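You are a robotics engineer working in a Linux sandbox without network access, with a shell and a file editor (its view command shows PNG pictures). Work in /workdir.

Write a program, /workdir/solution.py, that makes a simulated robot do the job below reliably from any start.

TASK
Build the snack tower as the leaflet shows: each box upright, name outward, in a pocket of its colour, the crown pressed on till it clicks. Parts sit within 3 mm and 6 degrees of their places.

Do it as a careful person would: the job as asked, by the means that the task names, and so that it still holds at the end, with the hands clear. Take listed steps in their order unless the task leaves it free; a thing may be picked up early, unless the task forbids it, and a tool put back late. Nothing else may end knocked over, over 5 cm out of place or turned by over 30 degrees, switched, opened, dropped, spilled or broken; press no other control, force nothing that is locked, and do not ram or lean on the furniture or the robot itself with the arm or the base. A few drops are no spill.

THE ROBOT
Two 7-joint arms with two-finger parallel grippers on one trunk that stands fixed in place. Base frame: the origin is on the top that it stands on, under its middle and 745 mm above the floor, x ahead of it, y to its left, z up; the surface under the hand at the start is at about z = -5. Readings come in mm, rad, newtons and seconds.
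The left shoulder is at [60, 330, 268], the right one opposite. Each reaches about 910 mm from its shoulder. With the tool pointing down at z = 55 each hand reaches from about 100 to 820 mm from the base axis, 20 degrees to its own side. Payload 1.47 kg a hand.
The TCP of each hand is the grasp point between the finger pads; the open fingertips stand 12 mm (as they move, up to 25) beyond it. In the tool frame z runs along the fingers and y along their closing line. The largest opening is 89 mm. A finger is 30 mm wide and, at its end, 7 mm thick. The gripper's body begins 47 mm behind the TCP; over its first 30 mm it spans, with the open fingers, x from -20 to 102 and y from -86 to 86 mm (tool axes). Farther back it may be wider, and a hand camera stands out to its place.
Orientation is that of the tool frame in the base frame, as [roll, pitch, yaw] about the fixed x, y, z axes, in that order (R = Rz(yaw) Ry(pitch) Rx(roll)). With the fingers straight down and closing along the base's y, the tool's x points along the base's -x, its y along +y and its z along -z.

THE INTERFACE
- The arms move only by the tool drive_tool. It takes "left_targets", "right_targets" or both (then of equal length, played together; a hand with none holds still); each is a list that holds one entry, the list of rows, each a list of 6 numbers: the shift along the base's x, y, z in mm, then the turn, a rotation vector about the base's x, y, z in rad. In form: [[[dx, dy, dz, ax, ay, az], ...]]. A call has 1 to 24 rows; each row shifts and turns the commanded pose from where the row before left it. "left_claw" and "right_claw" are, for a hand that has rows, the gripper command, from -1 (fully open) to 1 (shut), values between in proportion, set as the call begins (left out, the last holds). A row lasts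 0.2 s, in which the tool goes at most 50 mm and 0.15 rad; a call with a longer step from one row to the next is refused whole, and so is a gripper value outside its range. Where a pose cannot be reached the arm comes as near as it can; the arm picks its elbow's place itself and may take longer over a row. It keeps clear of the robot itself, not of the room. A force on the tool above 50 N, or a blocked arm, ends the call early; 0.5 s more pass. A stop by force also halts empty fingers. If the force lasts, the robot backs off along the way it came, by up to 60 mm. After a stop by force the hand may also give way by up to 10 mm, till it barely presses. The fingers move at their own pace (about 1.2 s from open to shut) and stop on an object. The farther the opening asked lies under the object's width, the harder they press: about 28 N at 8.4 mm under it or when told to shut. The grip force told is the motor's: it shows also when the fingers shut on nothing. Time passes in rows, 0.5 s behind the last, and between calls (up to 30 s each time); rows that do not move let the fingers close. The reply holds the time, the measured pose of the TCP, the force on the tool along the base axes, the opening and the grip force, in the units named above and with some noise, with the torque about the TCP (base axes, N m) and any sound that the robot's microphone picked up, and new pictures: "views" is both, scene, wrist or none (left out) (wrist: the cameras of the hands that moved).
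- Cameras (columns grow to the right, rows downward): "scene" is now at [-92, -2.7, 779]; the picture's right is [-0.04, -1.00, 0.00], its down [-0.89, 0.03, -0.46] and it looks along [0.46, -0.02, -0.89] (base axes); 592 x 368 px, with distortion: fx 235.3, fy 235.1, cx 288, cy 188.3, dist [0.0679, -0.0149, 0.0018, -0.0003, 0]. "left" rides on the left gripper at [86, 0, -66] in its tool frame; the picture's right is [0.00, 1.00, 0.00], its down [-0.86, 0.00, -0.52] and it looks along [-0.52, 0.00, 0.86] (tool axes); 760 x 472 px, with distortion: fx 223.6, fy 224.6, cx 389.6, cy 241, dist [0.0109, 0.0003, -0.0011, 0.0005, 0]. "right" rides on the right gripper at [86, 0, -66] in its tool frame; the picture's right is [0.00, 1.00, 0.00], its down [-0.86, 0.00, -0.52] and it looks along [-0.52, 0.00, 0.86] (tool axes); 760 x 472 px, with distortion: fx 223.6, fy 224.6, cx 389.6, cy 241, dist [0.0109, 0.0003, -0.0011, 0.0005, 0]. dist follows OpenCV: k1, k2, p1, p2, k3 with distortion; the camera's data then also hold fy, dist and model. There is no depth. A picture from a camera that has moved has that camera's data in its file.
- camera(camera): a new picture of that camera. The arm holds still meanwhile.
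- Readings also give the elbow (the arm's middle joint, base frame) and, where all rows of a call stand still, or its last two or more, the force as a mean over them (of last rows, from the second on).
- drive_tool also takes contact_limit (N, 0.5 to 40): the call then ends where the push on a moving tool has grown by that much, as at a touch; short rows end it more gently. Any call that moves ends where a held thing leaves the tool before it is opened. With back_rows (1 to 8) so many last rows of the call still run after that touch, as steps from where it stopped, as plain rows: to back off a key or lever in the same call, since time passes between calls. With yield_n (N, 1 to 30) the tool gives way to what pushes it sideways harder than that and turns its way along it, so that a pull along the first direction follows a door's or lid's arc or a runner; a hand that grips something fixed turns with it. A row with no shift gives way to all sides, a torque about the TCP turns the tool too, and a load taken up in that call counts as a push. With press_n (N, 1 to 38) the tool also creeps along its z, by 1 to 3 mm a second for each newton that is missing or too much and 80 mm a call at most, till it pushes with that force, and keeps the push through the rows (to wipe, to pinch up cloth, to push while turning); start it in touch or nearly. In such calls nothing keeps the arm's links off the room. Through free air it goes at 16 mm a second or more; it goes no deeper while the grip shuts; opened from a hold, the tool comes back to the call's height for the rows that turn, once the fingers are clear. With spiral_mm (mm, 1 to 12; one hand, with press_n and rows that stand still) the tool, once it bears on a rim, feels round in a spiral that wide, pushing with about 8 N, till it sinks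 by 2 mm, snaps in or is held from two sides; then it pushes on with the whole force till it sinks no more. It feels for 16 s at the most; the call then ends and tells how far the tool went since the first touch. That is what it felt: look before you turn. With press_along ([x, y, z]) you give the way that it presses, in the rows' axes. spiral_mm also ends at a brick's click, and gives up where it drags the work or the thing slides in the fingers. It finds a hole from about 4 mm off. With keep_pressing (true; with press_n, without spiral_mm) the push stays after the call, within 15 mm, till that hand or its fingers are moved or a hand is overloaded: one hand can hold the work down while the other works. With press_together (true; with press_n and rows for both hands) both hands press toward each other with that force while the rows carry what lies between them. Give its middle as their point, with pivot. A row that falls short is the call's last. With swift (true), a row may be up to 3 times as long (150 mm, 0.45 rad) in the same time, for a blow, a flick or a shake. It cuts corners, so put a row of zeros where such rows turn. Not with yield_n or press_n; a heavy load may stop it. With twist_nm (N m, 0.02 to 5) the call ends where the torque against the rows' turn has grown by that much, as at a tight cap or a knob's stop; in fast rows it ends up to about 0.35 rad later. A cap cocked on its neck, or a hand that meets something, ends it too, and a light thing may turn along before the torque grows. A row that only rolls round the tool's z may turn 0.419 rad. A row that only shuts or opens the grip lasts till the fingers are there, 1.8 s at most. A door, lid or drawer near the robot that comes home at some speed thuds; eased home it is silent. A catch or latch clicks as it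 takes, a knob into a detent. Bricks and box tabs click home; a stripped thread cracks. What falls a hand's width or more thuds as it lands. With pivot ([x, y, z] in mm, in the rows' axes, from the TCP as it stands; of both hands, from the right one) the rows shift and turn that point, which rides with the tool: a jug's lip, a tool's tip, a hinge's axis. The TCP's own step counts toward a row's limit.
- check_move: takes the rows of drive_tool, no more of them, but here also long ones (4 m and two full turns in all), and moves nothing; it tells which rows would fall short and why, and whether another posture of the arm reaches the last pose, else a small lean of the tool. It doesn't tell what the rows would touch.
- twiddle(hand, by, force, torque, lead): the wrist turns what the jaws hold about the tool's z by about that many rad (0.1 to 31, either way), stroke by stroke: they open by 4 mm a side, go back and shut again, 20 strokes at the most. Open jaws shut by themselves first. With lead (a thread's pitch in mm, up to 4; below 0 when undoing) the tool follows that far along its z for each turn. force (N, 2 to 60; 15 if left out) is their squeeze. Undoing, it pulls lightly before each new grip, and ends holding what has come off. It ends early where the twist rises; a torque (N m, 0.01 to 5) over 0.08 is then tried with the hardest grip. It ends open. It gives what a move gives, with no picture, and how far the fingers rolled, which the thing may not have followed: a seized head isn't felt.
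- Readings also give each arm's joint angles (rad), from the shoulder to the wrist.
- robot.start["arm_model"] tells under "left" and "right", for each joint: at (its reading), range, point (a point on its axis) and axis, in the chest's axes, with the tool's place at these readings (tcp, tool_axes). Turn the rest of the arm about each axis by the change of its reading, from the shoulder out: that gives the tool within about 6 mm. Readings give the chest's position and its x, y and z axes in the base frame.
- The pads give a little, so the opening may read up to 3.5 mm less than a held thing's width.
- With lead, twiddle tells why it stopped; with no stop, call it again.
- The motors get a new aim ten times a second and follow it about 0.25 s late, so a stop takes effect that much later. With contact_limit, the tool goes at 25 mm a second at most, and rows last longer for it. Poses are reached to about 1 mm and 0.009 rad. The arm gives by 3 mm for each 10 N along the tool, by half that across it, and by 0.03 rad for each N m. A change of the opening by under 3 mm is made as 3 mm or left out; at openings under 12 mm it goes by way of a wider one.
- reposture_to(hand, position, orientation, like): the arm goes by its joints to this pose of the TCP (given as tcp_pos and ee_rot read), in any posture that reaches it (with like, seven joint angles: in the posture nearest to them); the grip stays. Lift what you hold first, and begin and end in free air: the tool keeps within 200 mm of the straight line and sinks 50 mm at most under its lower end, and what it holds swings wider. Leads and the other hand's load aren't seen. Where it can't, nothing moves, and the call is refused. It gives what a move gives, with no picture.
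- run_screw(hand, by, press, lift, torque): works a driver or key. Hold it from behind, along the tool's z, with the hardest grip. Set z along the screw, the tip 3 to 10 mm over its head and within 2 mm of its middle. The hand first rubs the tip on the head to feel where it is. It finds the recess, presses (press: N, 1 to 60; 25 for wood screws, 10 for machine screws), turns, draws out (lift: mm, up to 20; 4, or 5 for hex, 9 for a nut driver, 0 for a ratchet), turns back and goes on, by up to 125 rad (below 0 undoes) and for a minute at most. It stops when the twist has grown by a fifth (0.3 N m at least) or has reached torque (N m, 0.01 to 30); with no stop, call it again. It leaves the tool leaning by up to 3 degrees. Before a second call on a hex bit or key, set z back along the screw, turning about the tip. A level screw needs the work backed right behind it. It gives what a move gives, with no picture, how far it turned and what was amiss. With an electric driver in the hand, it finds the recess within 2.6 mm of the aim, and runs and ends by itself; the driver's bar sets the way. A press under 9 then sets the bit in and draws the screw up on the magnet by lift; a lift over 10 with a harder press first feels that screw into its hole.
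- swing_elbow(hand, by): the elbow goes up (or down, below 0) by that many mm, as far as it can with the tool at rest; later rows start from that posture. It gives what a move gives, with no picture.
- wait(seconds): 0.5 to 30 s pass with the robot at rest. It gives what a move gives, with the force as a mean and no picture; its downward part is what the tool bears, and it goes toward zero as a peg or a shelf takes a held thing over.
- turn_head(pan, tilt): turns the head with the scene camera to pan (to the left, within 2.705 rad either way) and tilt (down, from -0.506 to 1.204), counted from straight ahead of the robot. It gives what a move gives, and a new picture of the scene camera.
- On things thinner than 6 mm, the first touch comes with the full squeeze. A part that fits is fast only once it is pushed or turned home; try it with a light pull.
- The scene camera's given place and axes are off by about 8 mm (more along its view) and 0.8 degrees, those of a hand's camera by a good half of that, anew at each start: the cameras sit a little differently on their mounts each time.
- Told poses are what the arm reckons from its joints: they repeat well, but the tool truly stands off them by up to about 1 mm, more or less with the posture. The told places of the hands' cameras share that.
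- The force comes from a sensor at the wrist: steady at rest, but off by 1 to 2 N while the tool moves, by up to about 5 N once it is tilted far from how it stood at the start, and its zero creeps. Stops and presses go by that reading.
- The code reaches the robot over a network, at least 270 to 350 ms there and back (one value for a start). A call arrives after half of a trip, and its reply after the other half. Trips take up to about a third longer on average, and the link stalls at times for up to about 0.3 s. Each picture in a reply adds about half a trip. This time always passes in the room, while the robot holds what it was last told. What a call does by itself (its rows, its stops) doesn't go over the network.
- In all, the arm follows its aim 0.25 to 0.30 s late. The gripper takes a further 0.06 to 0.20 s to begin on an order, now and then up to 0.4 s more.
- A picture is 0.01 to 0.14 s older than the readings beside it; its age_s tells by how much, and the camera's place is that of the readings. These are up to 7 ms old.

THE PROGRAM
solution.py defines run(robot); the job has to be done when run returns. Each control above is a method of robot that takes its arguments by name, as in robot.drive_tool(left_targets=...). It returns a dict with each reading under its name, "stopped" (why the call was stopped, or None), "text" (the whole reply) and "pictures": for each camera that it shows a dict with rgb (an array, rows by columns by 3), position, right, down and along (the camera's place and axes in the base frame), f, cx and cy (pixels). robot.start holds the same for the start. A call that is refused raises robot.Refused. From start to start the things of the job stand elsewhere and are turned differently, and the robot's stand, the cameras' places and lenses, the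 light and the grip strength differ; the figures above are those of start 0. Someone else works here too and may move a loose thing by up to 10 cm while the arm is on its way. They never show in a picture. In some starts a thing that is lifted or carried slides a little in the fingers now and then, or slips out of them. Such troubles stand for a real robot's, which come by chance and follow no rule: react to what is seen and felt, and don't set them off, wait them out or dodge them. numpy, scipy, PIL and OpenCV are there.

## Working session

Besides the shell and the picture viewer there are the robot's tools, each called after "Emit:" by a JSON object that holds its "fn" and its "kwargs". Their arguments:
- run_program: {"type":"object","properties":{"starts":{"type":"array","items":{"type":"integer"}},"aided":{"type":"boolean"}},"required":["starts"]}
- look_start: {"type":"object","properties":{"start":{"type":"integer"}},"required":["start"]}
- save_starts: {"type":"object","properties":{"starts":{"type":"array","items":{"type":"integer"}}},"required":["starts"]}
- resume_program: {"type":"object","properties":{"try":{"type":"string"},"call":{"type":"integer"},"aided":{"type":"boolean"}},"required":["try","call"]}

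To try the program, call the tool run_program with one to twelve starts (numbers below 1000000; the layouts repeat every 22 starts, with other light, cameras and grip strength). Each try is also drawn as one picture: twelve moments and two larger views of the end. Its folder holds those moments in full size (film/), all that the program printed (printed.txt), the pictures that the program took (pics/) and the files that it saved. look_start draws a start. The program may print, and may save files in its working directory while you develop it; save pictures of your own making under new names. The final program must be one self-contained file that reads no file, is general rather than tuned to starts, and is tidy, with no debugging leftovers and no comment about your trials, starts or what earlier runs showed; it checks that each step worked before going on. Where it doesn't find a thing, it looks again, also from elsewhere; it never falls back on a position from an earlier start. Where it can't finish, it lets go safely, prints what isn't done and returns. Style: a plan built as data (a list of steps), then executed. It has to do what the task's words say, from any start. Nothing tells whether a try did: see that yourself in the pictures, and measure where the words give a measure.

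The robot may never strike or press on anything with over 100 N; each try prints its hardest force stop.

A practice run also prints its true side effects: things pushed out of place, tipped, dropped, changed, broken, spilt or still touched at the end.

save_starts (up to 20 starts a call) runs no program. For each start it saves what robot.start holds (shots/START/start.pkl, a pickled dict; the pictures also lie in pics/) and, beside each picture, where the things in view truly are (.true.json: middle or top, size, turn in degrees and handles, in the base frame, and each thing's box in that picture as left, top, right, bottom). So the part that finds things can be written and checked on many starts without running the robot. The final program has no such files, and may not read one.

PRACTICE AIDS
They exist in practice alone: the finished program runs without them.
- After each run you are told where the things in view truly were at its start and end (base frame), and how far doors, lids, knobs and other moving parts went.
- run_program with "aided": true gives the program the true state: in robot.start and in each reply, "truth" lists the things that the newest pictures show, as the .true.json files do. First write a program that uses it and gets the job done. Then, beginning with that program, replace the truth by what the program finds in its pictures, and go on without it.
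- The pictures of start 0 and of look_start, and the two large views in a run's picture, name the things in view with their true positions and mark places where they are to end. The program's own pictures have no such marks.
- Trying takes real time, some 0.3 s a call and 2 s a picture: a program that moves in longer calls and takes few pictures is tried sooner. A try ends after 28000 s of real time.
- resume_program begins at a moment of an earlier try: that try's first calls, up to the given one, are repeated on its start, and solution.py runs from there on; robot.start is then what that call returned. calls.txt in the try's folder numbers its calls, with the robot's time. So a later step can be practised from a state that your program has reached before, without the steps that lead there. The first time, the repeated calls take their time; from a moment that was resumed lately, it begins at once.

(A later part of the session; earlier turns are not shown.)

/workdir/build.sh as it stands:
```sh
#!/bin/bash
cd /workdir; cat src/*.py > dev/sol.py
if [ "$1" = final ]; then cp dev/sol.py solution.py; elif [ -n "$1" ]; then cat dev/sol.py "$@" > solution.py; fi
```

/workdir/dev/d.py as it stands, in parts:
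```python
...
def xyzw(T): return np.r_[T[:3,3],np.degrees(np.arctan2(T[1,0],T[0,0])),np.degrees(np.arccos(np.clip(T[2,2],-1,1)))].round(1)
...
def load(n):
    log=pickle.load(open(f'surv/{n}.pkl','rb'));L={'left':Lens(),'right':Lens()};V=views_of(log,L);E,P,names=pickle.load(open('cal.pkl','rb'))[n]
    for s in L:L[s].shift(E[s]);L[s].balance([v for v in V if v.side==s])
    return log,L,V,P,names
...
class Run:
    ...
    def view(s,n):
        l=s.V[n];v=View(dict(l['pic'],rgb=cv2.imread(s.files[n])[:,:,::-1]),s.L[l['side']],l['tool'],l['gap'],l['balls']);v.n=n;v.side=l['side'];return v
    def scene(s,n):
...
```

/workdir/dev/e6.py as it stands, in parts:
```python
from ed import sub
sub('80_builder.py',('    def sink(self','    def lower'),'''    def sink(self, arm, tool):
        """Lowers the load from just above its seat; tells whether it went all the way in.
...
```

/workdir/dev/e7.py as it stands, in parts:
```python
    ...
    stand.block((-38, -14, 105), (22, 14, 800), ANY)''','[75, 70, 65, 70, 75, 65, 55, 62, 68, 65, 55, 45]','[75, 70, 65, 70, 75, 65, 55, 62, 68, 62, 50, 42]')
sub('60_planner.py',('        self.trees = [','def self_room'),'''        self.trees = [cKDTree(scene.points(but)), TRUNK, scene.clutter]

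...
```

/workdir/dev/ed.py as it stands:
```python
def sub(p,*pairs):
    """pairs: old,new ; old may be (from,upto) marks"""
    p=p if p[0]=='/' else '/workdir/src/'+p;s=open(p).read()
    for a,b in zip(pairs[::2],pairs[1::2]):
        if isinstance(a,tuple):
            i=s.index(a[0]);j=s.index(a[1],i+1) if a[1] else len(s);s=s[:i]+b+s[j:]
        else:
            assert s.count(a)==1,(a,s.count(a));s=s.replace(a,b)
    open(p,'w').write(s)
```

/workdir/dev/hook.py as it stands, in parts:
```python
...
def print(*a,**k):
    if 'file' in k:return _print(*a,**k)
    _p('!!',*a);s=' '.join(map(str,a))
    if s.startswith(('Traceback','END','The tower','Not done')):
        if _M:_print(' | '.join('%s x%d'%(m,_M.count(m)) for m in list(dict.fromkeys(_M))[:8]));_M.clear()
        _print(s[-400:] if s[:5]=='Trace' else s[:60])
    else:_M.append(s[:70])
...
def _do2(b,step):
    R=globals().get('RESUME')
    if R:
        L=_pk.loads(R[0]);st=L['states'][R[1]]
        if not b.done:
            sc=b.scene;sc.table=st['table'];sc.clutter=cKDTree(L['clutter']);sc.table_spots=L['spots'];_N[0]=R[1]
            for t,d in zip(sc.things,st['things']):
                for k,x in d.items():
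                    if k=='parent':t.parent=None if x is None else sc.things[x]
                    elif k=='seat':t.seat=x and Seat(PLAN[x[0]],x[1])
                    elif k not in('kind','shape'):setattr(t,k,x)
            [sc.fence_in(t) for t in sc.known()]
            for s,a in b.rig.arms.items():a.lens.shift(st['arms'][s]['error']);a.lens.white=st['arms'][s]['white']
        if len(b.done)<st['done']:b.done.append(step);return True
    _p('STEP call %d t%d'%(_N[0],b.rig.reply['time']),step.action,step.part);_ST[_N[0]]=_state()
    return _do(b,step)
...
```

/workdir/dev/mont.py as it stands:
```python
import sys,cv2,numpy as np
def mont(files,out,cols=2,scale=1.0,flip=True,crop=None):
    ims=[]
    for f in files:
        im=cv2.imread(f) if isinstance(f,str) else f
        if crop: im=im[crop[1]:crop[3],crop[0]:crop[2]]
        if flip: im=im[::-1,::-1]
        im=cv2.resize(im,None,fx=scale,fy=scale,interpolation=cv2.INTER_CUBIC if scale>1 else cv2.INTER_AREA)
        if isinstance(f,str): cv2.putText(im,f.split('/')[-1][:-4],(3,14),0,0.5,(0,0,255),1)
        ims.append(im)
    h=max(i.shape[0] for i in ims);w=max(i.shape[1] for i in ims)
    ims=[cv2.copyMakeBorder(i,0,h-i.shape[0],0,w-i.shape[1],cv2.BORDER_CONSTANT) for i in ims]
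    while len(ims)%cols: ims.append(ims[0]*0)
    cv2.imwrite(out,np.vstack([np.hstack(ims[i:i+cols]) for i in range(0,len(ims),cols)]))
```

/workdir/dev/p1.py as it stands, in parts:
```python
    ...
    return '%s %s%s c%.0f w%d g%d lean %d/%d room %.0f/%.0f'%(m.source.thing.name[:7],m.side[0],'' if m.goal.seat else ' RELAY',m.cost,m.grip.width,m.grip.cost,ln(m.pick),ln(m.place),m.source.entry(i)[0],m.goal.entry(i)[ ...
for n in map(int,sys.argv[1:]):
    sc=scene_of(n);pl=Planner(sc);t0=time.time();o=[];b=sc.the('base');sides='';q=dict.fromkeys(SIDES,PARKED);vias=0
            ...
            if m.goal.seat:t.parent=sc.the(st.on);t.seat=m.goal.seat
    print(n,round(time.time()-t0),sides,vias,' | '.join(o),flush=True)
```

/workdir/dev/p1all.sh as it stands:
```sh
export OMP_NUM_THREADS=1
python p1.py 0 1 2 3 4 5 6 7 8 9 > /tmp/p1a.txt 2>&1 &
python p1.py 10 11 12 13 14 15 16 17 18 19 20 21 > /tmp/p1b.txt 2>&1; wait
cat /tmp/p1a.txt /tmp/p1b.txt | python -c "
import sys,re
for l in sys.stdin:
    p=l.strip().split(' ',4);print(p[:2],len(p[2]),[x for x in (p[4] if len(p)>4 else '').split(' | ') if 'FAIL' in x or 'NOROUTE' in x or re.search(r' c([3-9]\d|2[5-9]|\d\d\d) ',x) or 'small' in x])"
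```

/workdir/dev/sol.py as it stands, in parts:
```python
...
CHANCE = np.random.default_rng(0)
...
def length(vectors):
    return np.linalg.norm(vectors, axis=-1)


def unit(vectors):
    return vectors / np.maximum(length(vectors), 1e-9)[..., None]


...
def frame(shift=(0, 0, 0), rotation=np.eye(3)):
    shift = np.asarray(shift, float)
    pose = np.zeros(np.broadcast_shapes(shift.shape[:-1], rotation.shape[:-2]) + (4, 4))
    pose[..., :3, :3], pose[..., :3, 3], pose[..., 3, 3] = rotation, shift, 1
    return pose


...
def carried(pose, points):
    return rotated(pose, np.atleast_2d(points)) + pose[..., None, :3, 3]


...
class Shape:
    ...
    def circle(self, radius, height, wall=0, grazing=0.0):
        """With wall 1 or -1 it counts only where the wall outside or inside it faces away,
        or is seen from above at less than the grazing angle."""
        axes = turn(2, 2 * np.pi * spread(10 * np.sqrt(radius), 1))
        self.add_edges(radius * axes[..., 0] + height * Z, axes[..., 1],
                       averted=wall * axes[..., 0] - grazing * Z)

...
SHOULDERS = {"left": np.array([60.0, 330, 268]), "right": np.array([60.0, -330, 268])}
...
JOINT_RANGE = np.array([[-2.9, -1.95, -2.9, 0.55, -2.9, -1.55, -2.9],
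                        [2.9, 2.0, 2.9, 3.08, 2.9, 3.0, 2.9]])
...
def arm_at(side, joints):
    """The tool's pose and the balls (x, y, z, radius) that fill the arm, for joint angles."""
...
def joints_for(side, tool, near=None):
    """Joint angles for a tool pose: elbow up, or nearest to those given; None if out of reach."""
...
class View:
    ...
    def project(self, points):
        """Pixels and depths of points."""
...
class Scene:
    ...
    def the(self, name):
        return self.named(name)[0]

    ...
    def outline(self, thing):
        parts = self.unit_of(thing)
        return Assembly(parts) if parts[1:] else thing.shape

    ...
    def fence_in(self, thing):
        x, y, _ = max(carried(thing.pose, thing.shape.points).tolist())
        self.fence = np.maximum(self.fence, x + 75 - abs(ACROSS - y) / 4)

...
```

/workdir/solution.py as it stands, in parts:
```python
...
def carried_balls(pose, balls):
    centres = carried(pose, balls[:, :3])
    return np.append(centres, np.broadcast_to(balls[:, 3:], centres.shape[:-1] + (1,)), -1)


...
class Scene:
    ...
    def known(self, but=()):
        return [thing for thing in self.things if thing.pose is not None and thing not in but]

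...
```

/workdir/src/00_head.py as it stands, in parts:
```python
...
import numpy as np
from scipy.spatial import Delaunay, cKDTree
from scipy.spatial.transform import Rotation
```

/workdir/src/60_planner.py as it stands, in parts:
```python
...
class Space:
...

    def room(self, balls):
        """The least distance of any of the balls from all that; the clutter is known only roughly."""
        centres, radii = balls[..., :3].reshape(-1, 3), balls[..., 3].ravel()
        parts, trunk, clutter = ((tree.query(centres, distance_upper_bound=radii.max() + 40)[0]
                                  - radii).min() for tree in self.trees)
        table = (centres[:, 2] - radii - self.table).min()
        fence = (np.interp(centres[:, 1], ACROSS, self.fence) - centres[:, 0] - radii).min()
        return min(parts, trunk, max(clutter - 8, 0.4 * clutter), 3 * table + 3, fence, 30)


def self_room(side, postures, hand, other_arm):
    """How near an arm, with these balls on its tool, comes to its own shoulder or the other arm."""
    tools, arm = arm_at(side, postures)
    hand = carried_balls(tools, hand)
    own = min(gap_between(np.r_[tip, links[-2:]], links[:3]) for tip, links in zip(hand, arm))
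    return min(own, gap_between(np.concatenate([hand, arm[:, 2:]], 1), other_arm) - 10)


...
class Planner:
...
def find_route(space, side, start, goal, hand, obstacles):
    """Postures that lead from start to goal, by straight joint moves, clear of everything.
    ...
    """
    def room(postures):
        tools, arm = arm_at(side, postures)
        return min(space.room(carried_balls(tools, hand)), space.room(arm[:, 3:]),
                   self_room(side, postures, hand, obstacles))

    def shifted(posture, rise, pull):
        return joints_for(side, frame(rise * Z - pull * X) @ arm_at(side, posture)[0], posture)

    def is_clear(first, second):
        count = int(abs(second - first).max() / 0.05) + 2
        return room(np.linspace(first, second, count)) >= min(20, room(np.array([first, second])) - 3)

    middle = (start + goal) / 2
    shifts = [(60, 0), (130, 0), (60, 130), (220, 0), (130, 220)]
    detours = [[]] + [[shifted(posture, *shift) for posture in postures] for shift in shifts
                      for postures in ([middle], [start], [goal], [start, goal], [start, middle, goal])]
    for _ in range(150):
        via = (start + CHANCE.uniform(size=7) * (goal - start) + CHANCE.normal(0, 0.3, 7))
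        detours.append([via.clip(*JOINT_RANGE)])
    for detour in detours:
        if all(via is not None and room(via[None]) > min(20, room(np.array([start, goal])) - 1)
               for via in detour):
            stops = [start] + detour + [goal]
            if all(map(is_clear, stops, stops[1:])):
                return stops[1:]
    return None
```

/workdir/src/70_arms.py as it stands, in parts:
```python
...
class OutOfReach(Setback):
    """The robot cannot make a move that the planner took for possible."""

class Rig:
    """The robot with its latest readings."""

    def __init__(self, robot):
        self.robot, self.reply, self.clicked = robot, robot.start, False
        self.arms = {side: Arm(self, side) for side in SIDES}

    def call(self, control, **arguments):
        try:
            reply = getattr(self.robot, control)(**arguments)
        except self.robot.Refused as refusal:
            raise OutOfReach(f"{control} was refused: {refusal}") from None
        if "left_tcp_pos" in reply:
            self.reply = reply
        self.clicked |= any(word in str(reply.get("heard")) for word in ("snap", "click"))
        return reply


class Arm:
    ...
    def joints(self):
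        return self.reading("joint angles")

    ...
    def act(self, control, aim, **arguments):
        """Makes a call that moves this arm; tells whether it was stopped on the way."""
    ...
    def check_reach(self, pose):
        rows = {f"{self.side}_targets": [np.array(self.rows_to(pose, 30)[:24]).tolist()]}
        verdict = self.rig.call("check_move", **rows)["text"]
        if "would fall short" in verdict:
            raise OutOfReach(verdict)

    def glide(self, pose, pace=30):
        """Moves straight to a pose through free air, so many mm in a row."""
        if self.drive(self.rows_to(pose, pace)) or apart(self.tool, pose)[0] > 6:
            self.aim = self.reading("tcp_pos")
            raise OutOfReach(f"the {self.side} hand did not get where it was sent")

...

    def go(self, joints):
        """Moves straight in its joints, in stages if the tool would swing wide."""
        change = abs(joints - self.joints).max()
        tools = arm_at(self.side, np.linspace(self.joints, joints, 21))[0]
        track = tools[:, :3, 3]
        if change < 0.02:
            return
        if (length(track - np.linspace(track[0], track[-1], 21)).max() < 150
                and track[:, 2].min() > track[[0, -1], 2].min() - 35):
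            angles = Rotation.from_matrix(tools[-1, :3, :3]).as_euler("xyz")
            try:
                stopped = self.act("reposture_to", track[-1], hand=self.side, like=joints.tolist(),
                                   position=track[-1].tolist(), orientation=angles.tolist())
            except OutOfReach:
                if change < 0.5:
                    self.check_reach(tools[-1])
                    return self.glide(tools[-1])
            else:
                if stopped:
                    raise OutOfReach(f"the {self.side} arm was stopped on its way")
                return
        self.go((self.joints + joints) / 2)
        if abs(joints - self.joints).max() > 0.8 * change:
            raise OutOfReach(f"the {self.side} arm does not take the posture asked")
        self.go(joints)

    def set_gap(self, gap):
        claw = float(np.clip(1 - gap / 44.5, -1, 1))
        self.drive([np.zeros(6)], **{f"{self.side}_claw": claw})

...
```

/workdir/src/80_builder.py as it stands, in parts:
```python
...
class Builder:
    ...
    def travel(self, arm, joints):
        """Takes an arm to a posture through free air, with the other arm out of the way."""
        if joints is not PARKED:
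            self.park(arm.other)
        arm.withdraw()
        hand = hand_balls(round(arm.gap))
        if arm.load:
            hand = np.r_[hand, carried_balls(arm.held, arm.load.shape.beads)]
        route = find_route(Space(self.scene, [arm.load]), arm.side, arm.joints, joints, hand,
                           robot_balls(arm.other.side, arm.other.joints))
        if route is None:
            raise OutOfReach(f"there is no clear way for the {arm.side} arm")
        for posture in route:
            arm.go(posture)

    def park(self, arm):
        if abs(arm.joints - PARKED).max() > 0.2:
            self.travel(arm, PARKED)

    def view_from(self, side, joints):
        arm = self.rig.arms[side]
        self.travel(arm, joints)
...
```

```bash
cd /workdir/dev && cat ../src/00_head.py; cat > e1.py <<'E'
from ed import sub
sub('60_planner.py',('    def shifted(posture',''),'''    def shifted(posture, rise, pull):
        tool = arm_at(side, posture)[0]
        inward = unit((SHOULDERS[side] - tool[:3, 3]) * (1, 1, 0))
        return joints_for(side, frame(rise * Z + pull * inward) @ tool, posture)

    @lru_cache(None)
    def is_clear(first, second):
        ends = np.array([stops[first], stops[second]])
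        count = int(abs(ends[1] - ends[0]).max() / 0.05) + 2
        return room(np.linspace(*ends, count)) >= min(20, room(ends) - 3)

    stops = [start, goal]
    if is_clear(0, 1):
        return [goal]
    vias = [shifted(*choice) for choice
            in product(np.linspace(start, goal, 5), (50, 120, 210), (-80, 0, 110, 220))]
    vias += list((start + CHANCE.uniform(size=(60, 7)) * (goal - start)
                  + CHANCE.normal(0, 0.3, (60, 7))).clip(*JOINT_RANGE))
    stops += [via for via in vias if via is not None and room(via[None]) > 20]
    lengths = length(np.array(stops)[:, None] - stops) + 0.4
    for _ in range(500):
        towards_goal, route = dijkstra(lengths, indices=1, return_predecessors=True)[1], [0]
        while towards_goal[route[-1]] >= 0:
            route.append(towards_goal[route[-1]])
        blocked = next((leg for leg in zip(route, route[1:]) if not is_clear(*leg)), None)
        if blocked is None:
            return [stops[index] for index in route[1:]] or None
        lengths[blocked] = lengths[blocked[::-1]] = np.inf
    return None
''')
sub('00_head.py','from scipy.spatial import','from scipy.sparse.csgraph import dijkstra\nfrom scipy.spatial import')
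sub('/workdir/dev/p1.py',"for n in map","_fr=find_route;TT=[]\ndef find_route(*a):\n    t=time.time();r=_fr(*a);TT.append(time.time()-t);return r\nfor n in map","round(time.time()-t0),sides","'%d/%.1f/%d'%(time.time()-t0,max(TT[-36:]),vias),sides")
E
python e1.py; cd ..; ./build.sh; cd dev; bash p1all.sh
```

```text
"""Builds the snack tower of the leaflet with the two arms and their hand cameras.

The job is the list PLAN.  For each step the part is found in the pictures, a grip is chosen
that works both where it stands and where it belongs, and the result is checked by sight.
Lengths are in mm, angles in rad and poses are 4x4 matrices.  A part's own frame has its
origin under its middle, z up and its front (name, bow, sign) towards -y.
"""
from collections import namedtuple
from contextlib import contextmanager, suppress
from copy import copy
from functools import cached_property, lru_cache
from itertools import chain, product

import cv2
import numpy as np
from scipy.spatial import Delaunay, cKDTree
from scipy.spatial.transform import Rotation

['0', '14/0.2/7'] 18 []
['1', '19/0.6/4'] 18 []
['2', '13/0.3/3'] 18 []
['3', '63/0.3/11'] 20 []
['4', '38/0.4/7'] 19 []
['5', '16/0.4/3'] 18 []
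['6', '37/0.2/3'] 19 []
['7', '45/0.9/7'] 19 ['yellow  r RELAY c33 w42 g5 lean 30/30 room 9/26']
['8', '25/0.3/7'] 19 []
['9', '71/0.6/15'] 20 []
['10', '20/0.7/11'] 18 []
['11', '9/0.3/13'] 18 []
['12', '47/1.3/15'] 19 []
['13', '15/0.2/11'] 19 []
['14', '16/0.3/6'] 18 ['large h r c27 w52 g9 lean 15/15 room 27/7']
['15', '9/0.4/8'] 18 []
['16', '20/0.3/9'] 19 []
['17', '12/0.4/6'] 18 []
['18', '15/0.3/10'] 19 []
['19', '10/0.2/8'] 18 []
['20', '17/1.0/13'] 19 ['purple  l RELAY c45 w18 g5 lean 75/75 room 4/25']
['21', '11/0.9/11'] 18 []
```

```bash
cd /workdir/dev && cat > e1.py <<'E'
from ed import sub
sub('60_planner.py','''    def room(self, balls):
        """The least distance of any of the balls from all that; the clutter is known only roughly."""''','''    def rooms(self, balls):
        """The least distance of the balls from each of these; the clutter is known only roughly."""''',
'''        return min(parts, trunk, max(clutter - 8, 0.4 * clutter), 3 * table + 3, fence, 30)
''','''        return parts, trunk, max(clutter - 8, 0.4 * clutter), 3 * table + 3, fence

    def room(self, balls):
        return min(*self.rooms(balls), 30)
''',
('    def room(postures):','    def shifted'),'''    def rooms(postures):
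        tools, arm = arm_at(side, postures)
        return np.r_[space.rooms(carried_balls(tools, hand)), space.rooms(arm[:, 3:]),
                     self_room(side, postures, hand, obstacles)]

''',
'''        return room(np.linspace(*ends, count)) >= min(20, room(ends) - 3)''','''        return all(rooms(np.linspace(*ends, count)) >= np.minimum(20, rooms(ends) - 3))''',
'room(via[None]) > 20]','rooms(via[None]).min() > 20]')
sub('70_arms.py',('    def go(self, joints):','    def set_gap'),'''    def swing(self, joints):
        """Moves straight in its joints; tells whether it was stopped."""
        tool = arm_at(self.side, joints)[0]
        angles = Rotation.from_matrix(tool[:3, :3]).as_euler("xyz")
        return self.act("reposture_to", tool[:3, 3], hand=self.side, like=joints.tolist(),
                        position=tool[:3, 3].tolist(), orientation=angles.tolist())

    def go(self, joints):
        """Takes a posture, in stages if the tool would swing wide; turns back if it meets something."""
        start, change = self.joints, abs(joints - self.joints).max()
        tools = arm_at(self.side, np.linspace(start, joints, 21))[0]
        track = tools[:, :3, 3]
        if change < 0.02:
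            return
        if (length(track - np.linspace(track[0], track[-1], 21)).max() < 150
                and track[:, 2].min() > track[[0, -1], 2].min() - 35):
            try:
                stopped = self.swing(joints)
            except OutOfReach:
                if change < 0.5:
                    self.check_reach(tools[-1])
                    return self.glide(tools[-1])
            else:
                if stopped:
                    self.swing(start)
                    raise Blocked(f"the {self.side} arm was stopped on its way")
                return
        self.go((start + joints) / 2)
        if abs(joints - self.joints).max() > 0.8 * change:
            raise OutOfReach(f"the {self.side} arm does not take the posture asked")
        self.go(joints)

''','''class Rig:''','''class Blocked(OutOfReach):
    """An arm has met something that the program did not know of."""


class Rig:''')
sub('80_builder.py','''        for posture in route:
            arm.go(posture)
''','''        try:
            for posture in route:
                arm.go(posture)
        except Blocked:
            self.scene.fence = self.scene.fence - 60
            for thing in self.scene.known([arm.load]):
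                self.scene.fence_in(thing)
            raise
''')
E
python e1.py; cat > res.sh <<'E'
#!/bin/bash
# res.sh RUN CALL [extra.py]
cd /workdir; python - "$1" "$2" > /tmp/res.py <<'P'
import pickle,sys
L=pickle.load(open(f'runs/{sys.argv[1]}/log.pkl','rb'));c=int(sys.argv[2])
print('RESUME=(%r,%d)'%(pickle.dumps(dict(states={c:L['states'][c]},clutter=L['clutter'].astype('float16'),spots=L['spots'].astype('float16'))),c))
P
./build.sh /tmp/res.py dev/hook.py $3; ls -la solution.py
E
chmod +x res.sh; sed -i "s/sc.table_spots=L\['spots'\];_N/sc.table_spots=np.c_[L['spots'][:,:2].astype(float),np.full(len(L['spots']),sc.table)];_N/" hook.py; ./res.sh 022_start4 405; sed -n 404,407p ../runs/022_start4/calls.txt
```

```text
-rw-r--r-- 1 agent agent 422109 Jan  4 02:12 solution.py
404 874.4 s reposture_to
405 875.5 s drive_tool
406 877.8 s drive_tool
407 882.6 s reposture_to
```

Emit:
{"fn": "resume_program", "kwargs": {"try": "022_start4", "call": 405, "aided": true}}

```text
start 4: the program ran to its end; ended at 1096 s after 114 calls; force stops 0; side effects: none; picture: runs/023_start4/film.png
truly, at the start (base frame, mm): tower base middle [304.0, -349.0, 11.0], turned -92.0 degrees; tower drum middle [480.0, -218.0, 43.0], turned -1.0 degrees; upper tier middle [541.0, -512.0, 36.0], turned -84.0 degrees; wafer snack box middle [464.0, -374.0, 33.0], turned 6.0 degrees; cracker snack box middle [117.0, -107.0, 33.0], turned 71.0 degrees; wafer snack box middle [483.0, -37.0, 33.0], turned 9.0 degrees; cracker snack box middle [181.0, -156.0, 33.0], turned 0.0 degrees; wafer snack box middle [519.0, -340.0, 33.0], turned 111.0 degrees; cracker snack box middle [126.0, -215.0, 33.0], turned 65.0 degrees; wafer snack box middle [68.0, -58.0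, 33.0], turned 109.0 degrees; cracker snack box middle [251.0, -224.0, 33.0], turned -171.0 degrees; coconut snack box middle [445.0, -136.0, 26.0], turned -69.0 degrees; coconut snack box middle [34.0, -236.0, 26.0], turned 40.0 degrees; coconut snack box middle [386.0, -221.0, 26.0], turned -16.0 degrees; coconut snack box middle [323.0, -18.0, 26.0], turned -147.0 degrees; large ribbon hoop middle [281.0, -554.0, 14.0], turned -94.0 degrees
truly, at the end (base frame, mm): tower base middle [304.0, -349.0, 11.0], turned -92.0 degrees; tower drum middle [304.0, -350.0, 57.0], turned 88.0 degrees; upper tier middle [304.0, -349.0, 129.0], turned 88.0 degrees; wafer snack box middle [302.0, -417.0, 47.0], turned -2.0 degrees; cracker snack box middle [351.0, -399.0, 47.0], turned 43.0 degrees; wafer snack box middle [372.0, -352.0, 47.0], turned 88.0 degrees; cracker snack box middle [258.0, -300.0, 47.0], turned -137.0 degrees; wafer snack box middle [306.0, -282.0, 47.0], turned 178.0 degrees; cracker snack box middle [254.0, -397.0, 47.0], turned -47.0 degrees; wafer snack box middle [236.0, -347.0, 47.0], turned -92.0 degrees; cracker snack box middle [353.0, -303.0, 47.0], turned 133.0 degrees; coconut snack box middle [268.0, -349.0, 124.0], turned -92.0 degrees; coconut snack box middle [341.0, -350.0, 124.0], turned 88.0 degrees; coconut snack box middle [304.0, -387.0, 124.0], turned -2.0 degrees; coconut snack box middle [306.0, -312.0, 124.0], turned 179.0 degrees; large ribbon hoop middle [305.0, -356.0, 44.0], turned -2.0 degrees
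fit small hoop: the small hoop stands otherwise than it did x1 | fit crown: a part is no longer where it was x1
The tower is built.
END real 231 cpu 9 sim 1095 calls 519 pics 30
```

```bash
cd /workdir; awk '/STEP.*fit crown/{exit} {print}' runs/023_start4/trace.txt | cut -c1-170; ls runs/023_start4/pics | head -4
```

```text
STEP call 405 t875 fit small hoop
MOVE call 405 t875 small hoop right 0 c8 w4 g0 lean 0/0 [ 528.1 -672.6   -4.2] [ 304.5 -350.5  147.5]
   track small hoop [0] OK m1.57 q0.80 s1.09 w2560 n184 [  1.1  -0.3  -0.2  -0.2  -0.  -60. ]
!! fit small hoop: the small hoop stands otherwise than it did
MOVE call 410 t883 small hoop right 0 c8 w4 g0 lean 0/0 [ 528.  -671.5   -4. ] [ 304.5 -350.5  147.5]
   track small hoop [1] OK m1.72 q1.17 s1.02 w2445 n190 [-0.3 -0.6 -0.1  0.   0.   0. ]
   track small hoop [2] OK m1.79 q1.18 s1.09 w4756 n164 [ 0.  -0.2 -0.4 -0.  -0.   4.5]
   feel (5,) False [ 0.2  0.1  0.7 -0.   0.2 -0.1] [ 0.  -0.1  0.1]
   held gap 4.3 F 25.7 [0.2 0.  0.5 0.  0.  0. ]
   track small hoop [3] OK m1.82 q1.29 s1.04 w3826 n127 [-0.1  0.1  0.2  0.3  0.2 -0.1]
   track tier [3] OK m1.53 q0.87 s1.01 w3446 n427 [-0.1 -0.3  0.7 -0.   0.  -0.4] off [-0.1  0.1 -1.4 -0.1 -0.2  0.4]
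   feel (5,) False [ 1.  -0.1 -0.1 -0.  -0.2 -0. ] [-0.2  0.3  0.2]
   track small hoop [4] OK m1.84 q1.25 s1.09 w4028 n127 [-0.2  0.1 -0.3  0.   0.1 -0.1]
   track tier [4] OK m1.57 q0.92 s1.01 w7759 n451 [ 0.3 -0.4 -0.5  0.  -0.   0.2] off [-0.2  0.6 -1.  -0.1 -0.2  0.2]
   feel (1.2, 3) False [ 0.3 -0.2 -0.3 -0.2  0.1  0.1] [-0.3  0.2  0.1]
   feel (2, 3) False [ 0.7 -0.5 -0.6 -0.2  0.1  0.1] [-0.2  0.3  0. ]
   track small hoop [5] OK m1.83 q1.22 s1.10 w4395 n110 [ 0.2  0.  -0.2 -0.1  0.1  0.1]
   track tier [6] OK m1.55 q0.89 s1.01 w3808 n532 [-0.7  0.3  0.7  0.  -0.   0.1] off [-0.5 -0.1 -1.6 -0.1 -0.2  0.1]
STEP call 431 t920 centre small hoop
   track base [7, 8, 9] OK m1.31 q0.67 s0.91 w11145 n1366 [ 0.   0.   0.3  0.  -0.   0. ]
   track tier [7, 8, 9] OK m1.48 q0.85 s0.96 w16060 n1943 [ 0.5  0.  -1.3  0.2  0.1  0.2] off [ 0.   0.2 -0.3  0.2 -0.1 -0. ]
   track small hoop [7, 8, 9] OK m1.51 q0.85 s1.00 w2992 n356 [ 1.4 -0.8 -0.5 -0.  -0.3 -0. ] off [ 0.8  1.4  0.5 -0.2  0.3  0. ]
453_right.json
453_right.png
457_right.json
457_right.png
```

```bash
cd /workdir && awk '/STEP.*fit large hoop/{f=1} f{print; n++} n>14{exit}' runs/022_start16/trace.txt | cut -c1-150; echo; grep -B3 -A1 "no longer" runs/022_start20/trace.txt | cut -c1-150 | head -42; echo;  awk '/STEP.*fit crown/{f=1} f{print; n++} n>6{exit}' runs/023_start4/trace.txt | cut -c1-150
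```

```text
STEP call 257 t590 fit large hoop
MOVE call 257 t590 large hoop left RELAY c9 w4 g8 lean 0/0 [ 294.8 -330.4   -3.8] [ 260.  -334.    -3.9]
   track large hoop [70] OK m1.78 q1.20 s1.06 w3023 n222 [-0.1  0.5 -0.2  0.   0.   0. ]
   track large hoop [71] OK m1.84 q1.19 s1.12 w5818 n194 [  0.2  -0.3  -0.1   0.    0.1 -15. ]
!! fit large hoop: the large hoop stands otherwise than it did
MOVE call 268 t618 large hoop left RELAY c9 w52 g3 lean 30/30 [ 295.  -330.6   -3.5] [464.  242.   -3.9]
   track large hoop [72] OK m1.40 q0.85 s0.89 w4264 n73 [ 0.1 -0.2  0.3  7.5  0.  13. ]
!! fit large hoop: the large hoop stands otherwise than it did
MOVE call 274 t632 large hoop left RELAY c9 w4 g8 lean 0/0 [ 294.9 -330.4   -3.8] [ 260.  -334.    -3.9]
   track large hoop [73] OK m1.79 q1.20 s1.07 w3317 n223 [-0.   0.4 -0.1  0.   0.   0. ]
   track large hoop [74] OK m1.84 q1.21 s1.11 w5578 n193 [ -0.2  -0.3  -0.2   0.    0.1 -15. ]
!! fit large hoop: the large hoop stands otherwise than it did
MOVE call 282 t651 large hoop left RELAY c9 w52 g3 lean 30/30 [ 294.6 -330.6   -3.5] [464.  242.   -3.9]
   track large hoop [75] OK m1.48 q0.90 s0.94 w4315 n72 [ 0.4 -0.2  0.3  8.2  0.  14.3]
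!! fit large hoop: the large hoop stands otherwise than it did

   track green box [60] OK m2.06 q1.38 s1.28 w1227 n88 [ 0.9 -0.6 -0.5  0.2 -0.   0.7]
   track green box [61] OK m2.02 q1.42 s1.24 w3079 n84 [-0.1  0.   0.  -0.  -0.  -0.2]
   track base [61] LOST m0.15 q0.25 s0.00 w883 n9 [ 0.7 -0.9  0.1 -0.  -0.  -0. ]
!! fit green box: a part is no longer where it was
   track base [62, 63, 64] OK m1.49 q0.93 s0.93 w41800 n2656 [ 0.3 -0.1  0.6  0.   0.  -0.1]
MOVE call 234 t527 green box right 225 c4 w18 g0 lean 15/15 [182.1 258.7  -6.4] [321.4 127.6   7.5]
   track green box [65] OK m2.05 q1.40 s1.27 w1298 n90 [ 0.1 -0.1  0.   0.1 -0.   0.3]
   track base [65] LOST m0.07 q0.12 s0.00 w509 n10 [ 1.  -0.1 -0.2  0.  -0.   0. ]
!! fit green box: a part is no longer where it was
   track base [66, 67, 68] OK m1.52 q0.97 s0.95 w44035 n2590 [ 0.1  0.  -0.1  0.  -0.   0. ]
MOVE call 251 t570 green box right 225 c4 w18 g0 lean 15/15 [182.2 258.8  -6.4] [321.4 127.6   7.6]
   track green box [69] OK m2.06 q1.37 s1.28 w1356 n90 [ 0.2  0.2  0.2  0.  -0.   0. ]
   track base [69] LOST m-0.11 q-0.19 s0.00 w522 n10 [ 0.8 -2.2  0.1 -0.   0.  -0. ]
!! fit green box: a part is no longer where it was
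   track base [70, 71, 72] OK m1.53 q0.98 s0.95 w44292 n2624 [ 0.  -0.2  0.1 -0.  -0.  -0. ]
--
   POSTURE 270 [-0.75, 0.03, 0.82, 1.79, 0.0, 1.5, -0.4] [-0.42, 0.02, 0.49, 1.79, 0.01, 1.5, -0.4]
   track green box [73] OK m2.05 q1.40 s1.27 w1379 n90 [ 0.   0.1 -0.2 -0.   0.  -0.2]
   track base [73] LOST m0.06 q0.10 s0.00 w190 n10 [ 0.9 -0.3 -0.1 -0.   0.  -0. ]
!! fit green box: a part is no longer where it was
   track base [74, 75, 76] OK m1.48 q0.92 s0.93 w40788 n2645 [ 0.1 -0.1  0.1  0.  -0.   0. ]
MOVE call 285 t654 green box right 225 c4 w18 g0 lean 15/15 [182.2 258.4  -6.4] [321.4 127.6   7.4]
   track green box [77] OK m2.05 q1.38 s1.27 w1596 n90 [-0.  -0.2  0.   0.   0.   0.2]
   track base [77] LOST m0.00 q0.00 s0.00 w325 n11 [ 1.   0.1 -0.2 -0.  -0.  -0. ]
!! fit green box: a part is no longer where it was
   track base [78, 79, 80] OK m1.50 q0.95 s0.93 w43367 n2626 [-0.1 -0.2  0.  -0.  -0.  -0.1]
MOVE call 302 t696 green box right 225 c4 w18 g0 lean 15/15 [182.3 258.6  -6.4] [321.4 127.4   7.4]
   track green box [81] OK m2.04 q1.38 s1.26 w1516 n90 [ 0.   0.3 -0.2 -0.1 -0.  -0.3]
   track base [81] LOST m-0.06 q-0.09 s0.00 w328 n13 [-2.7 -5.9  1.6  0.   0.   0. ]
!! fit green box: a part is no longer where it was
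   track base [82, 83, 84] OK m1.50 q0.95 s0.93 w44103 n2638 [0.2 0.  0.1 0.  0.  0. ]

STEP call 438 t938 fit crown
MOVE call 438 t938 crown right 0 c2 w38 g0 lean 0/0 [ 108.5 -622.    -5.2] [ 304.4 -350.4  160.1]
   track crown [10] OK m1.81 q1.08 s1.17 w1203 n55 [ 0.1  0.1 -0.2 -0.  -0.  -0. ]
   track crown [11] LOST m-0.52 q-0.88 s0.01 w2661 n55 [-0.5 -0.1 -0.1  0.   0.   0. ]
!! fit crown: a part is no longer where it was
MOVE call 452 t965 crown right 0 c1 w38 g0 lean 0/0 [ 198.3 -659.5   -4.4] [ 304.4 -350.4  160.1]
   track crown [15] OK m1.84 q1.08 s1.18 w1195 n55 [-0.   0.   0.2  0.   0.   0. ]
```

```bash
cd /workdir/dev && cat ../src/37_colour.py | sed -n 1,200p | grep -A32 "^def colour_match"; cat > t45.py <<'E'
from d import *
ims=[]
R=Run('022_start16')
print([ (t['name'],t['yaw'],t['centre']) for t in R.V[70]['truth'] if 'hoop' in t['name']],[xyzw(R.scene(n).the('large hoop').pose) for n in (71,72,73)])
for n in (71,72):
    v=R.view(n);t=R.scene(71).the('large hoop');im=v.rgb[:,:,::-1].copy();im[v.labels==UNSEEN]//=2
    for p in v.project(carried(t.pose,t.kind.telling_patches[:,:3]))[0]:cv2.circle(im,(int(p[0]),int(p[1])),0,(0,255,0))
    ims.append(im)
R=Run('022_start20')
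for n in (61,69):
    v=R.view(n);sc=R.scene(n);t=sc.the('base');im=v.rgb[:,:,::-1].copy();im[v.labels==UNSEEN]//=2
    for p in v.project(carried(t.pose,sc.outline(t).patches[::5,:3]))[0]:cv2.circle(im,(int(p[0]),int(p[1])),0,(0,255,0))
    ims.append(im)
mont(ims,'/tmp/a.png',2)
E
OMP_NUM_THREADS=1 python t45.py
```

```text
def colour_match(pictures, patches, poses, agreement=AGREEMENT, bodies=None):
    """How well labelled views (view, labels) bear out the patches at each of the poses.

    If bodies are given, the patches that they hide are left out.
    """
    points, areas = carried(poses, patches[:, :3]), rotated(poses, patches[:, 3:6])
    colours = patches[:, 6].astype(int)
    gain, most = np.zeros((2,) + poses.shape[:-2])
    for view, labels in pictures:
        rays = view.eye[:3, 3] - points
        pixels = np.maximum((areas * rays).sum(-1), 0) / length(rays) ** 3 * view.focal.prod()
        if bodies is not None:
            pixels[pixels > 0] *= view.shows((points + unit(areas))[pixels > 0], bodies)
        seen = view.read(labels, points)
        gain += (pixels * agreement[colours, seen]).sum(-1)
        most += (pixels * agreement.max(1)[colours] * (seen != UNSEEN)).sum(-1)
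    return Match(gain, gain / (most + 20), most)


def thinned(patches, count):
    """So many of the patches, standing for them all."""
    patches = CHANCE.permutation(patches[patches[:, 6] != ANY])
    patches[:, 3:6] *= max(1, len(patches) / count)
    return patches[:count]


def fit_colours(pictures, shape, pose, freedom, scales=(1, 0.5, 0.25, 0.1)):
    """The pose near the given one whose colours explain most of the pictures."""
    for scale in scales:
        steps = scale * CHANCE.normal(size=(120, len(freedom)))
        steps[0] = 0
        poses = nudged(pose, steps @ freedom)
        patches = thinned(shape.patches, round(120 / scale ** 0.6))
[('large ribbon hoop', -83.0, [289.0, -331.0, 15.0])] [array([ 294.9, -330.9,   -3.6,  -82.5,    0. ]), array([ 295. , -330.6,   -3.5,  -67.5,    0. ]), array([ 294.9, -330.4,   -3.8,  -82.5,    0. ])]
```

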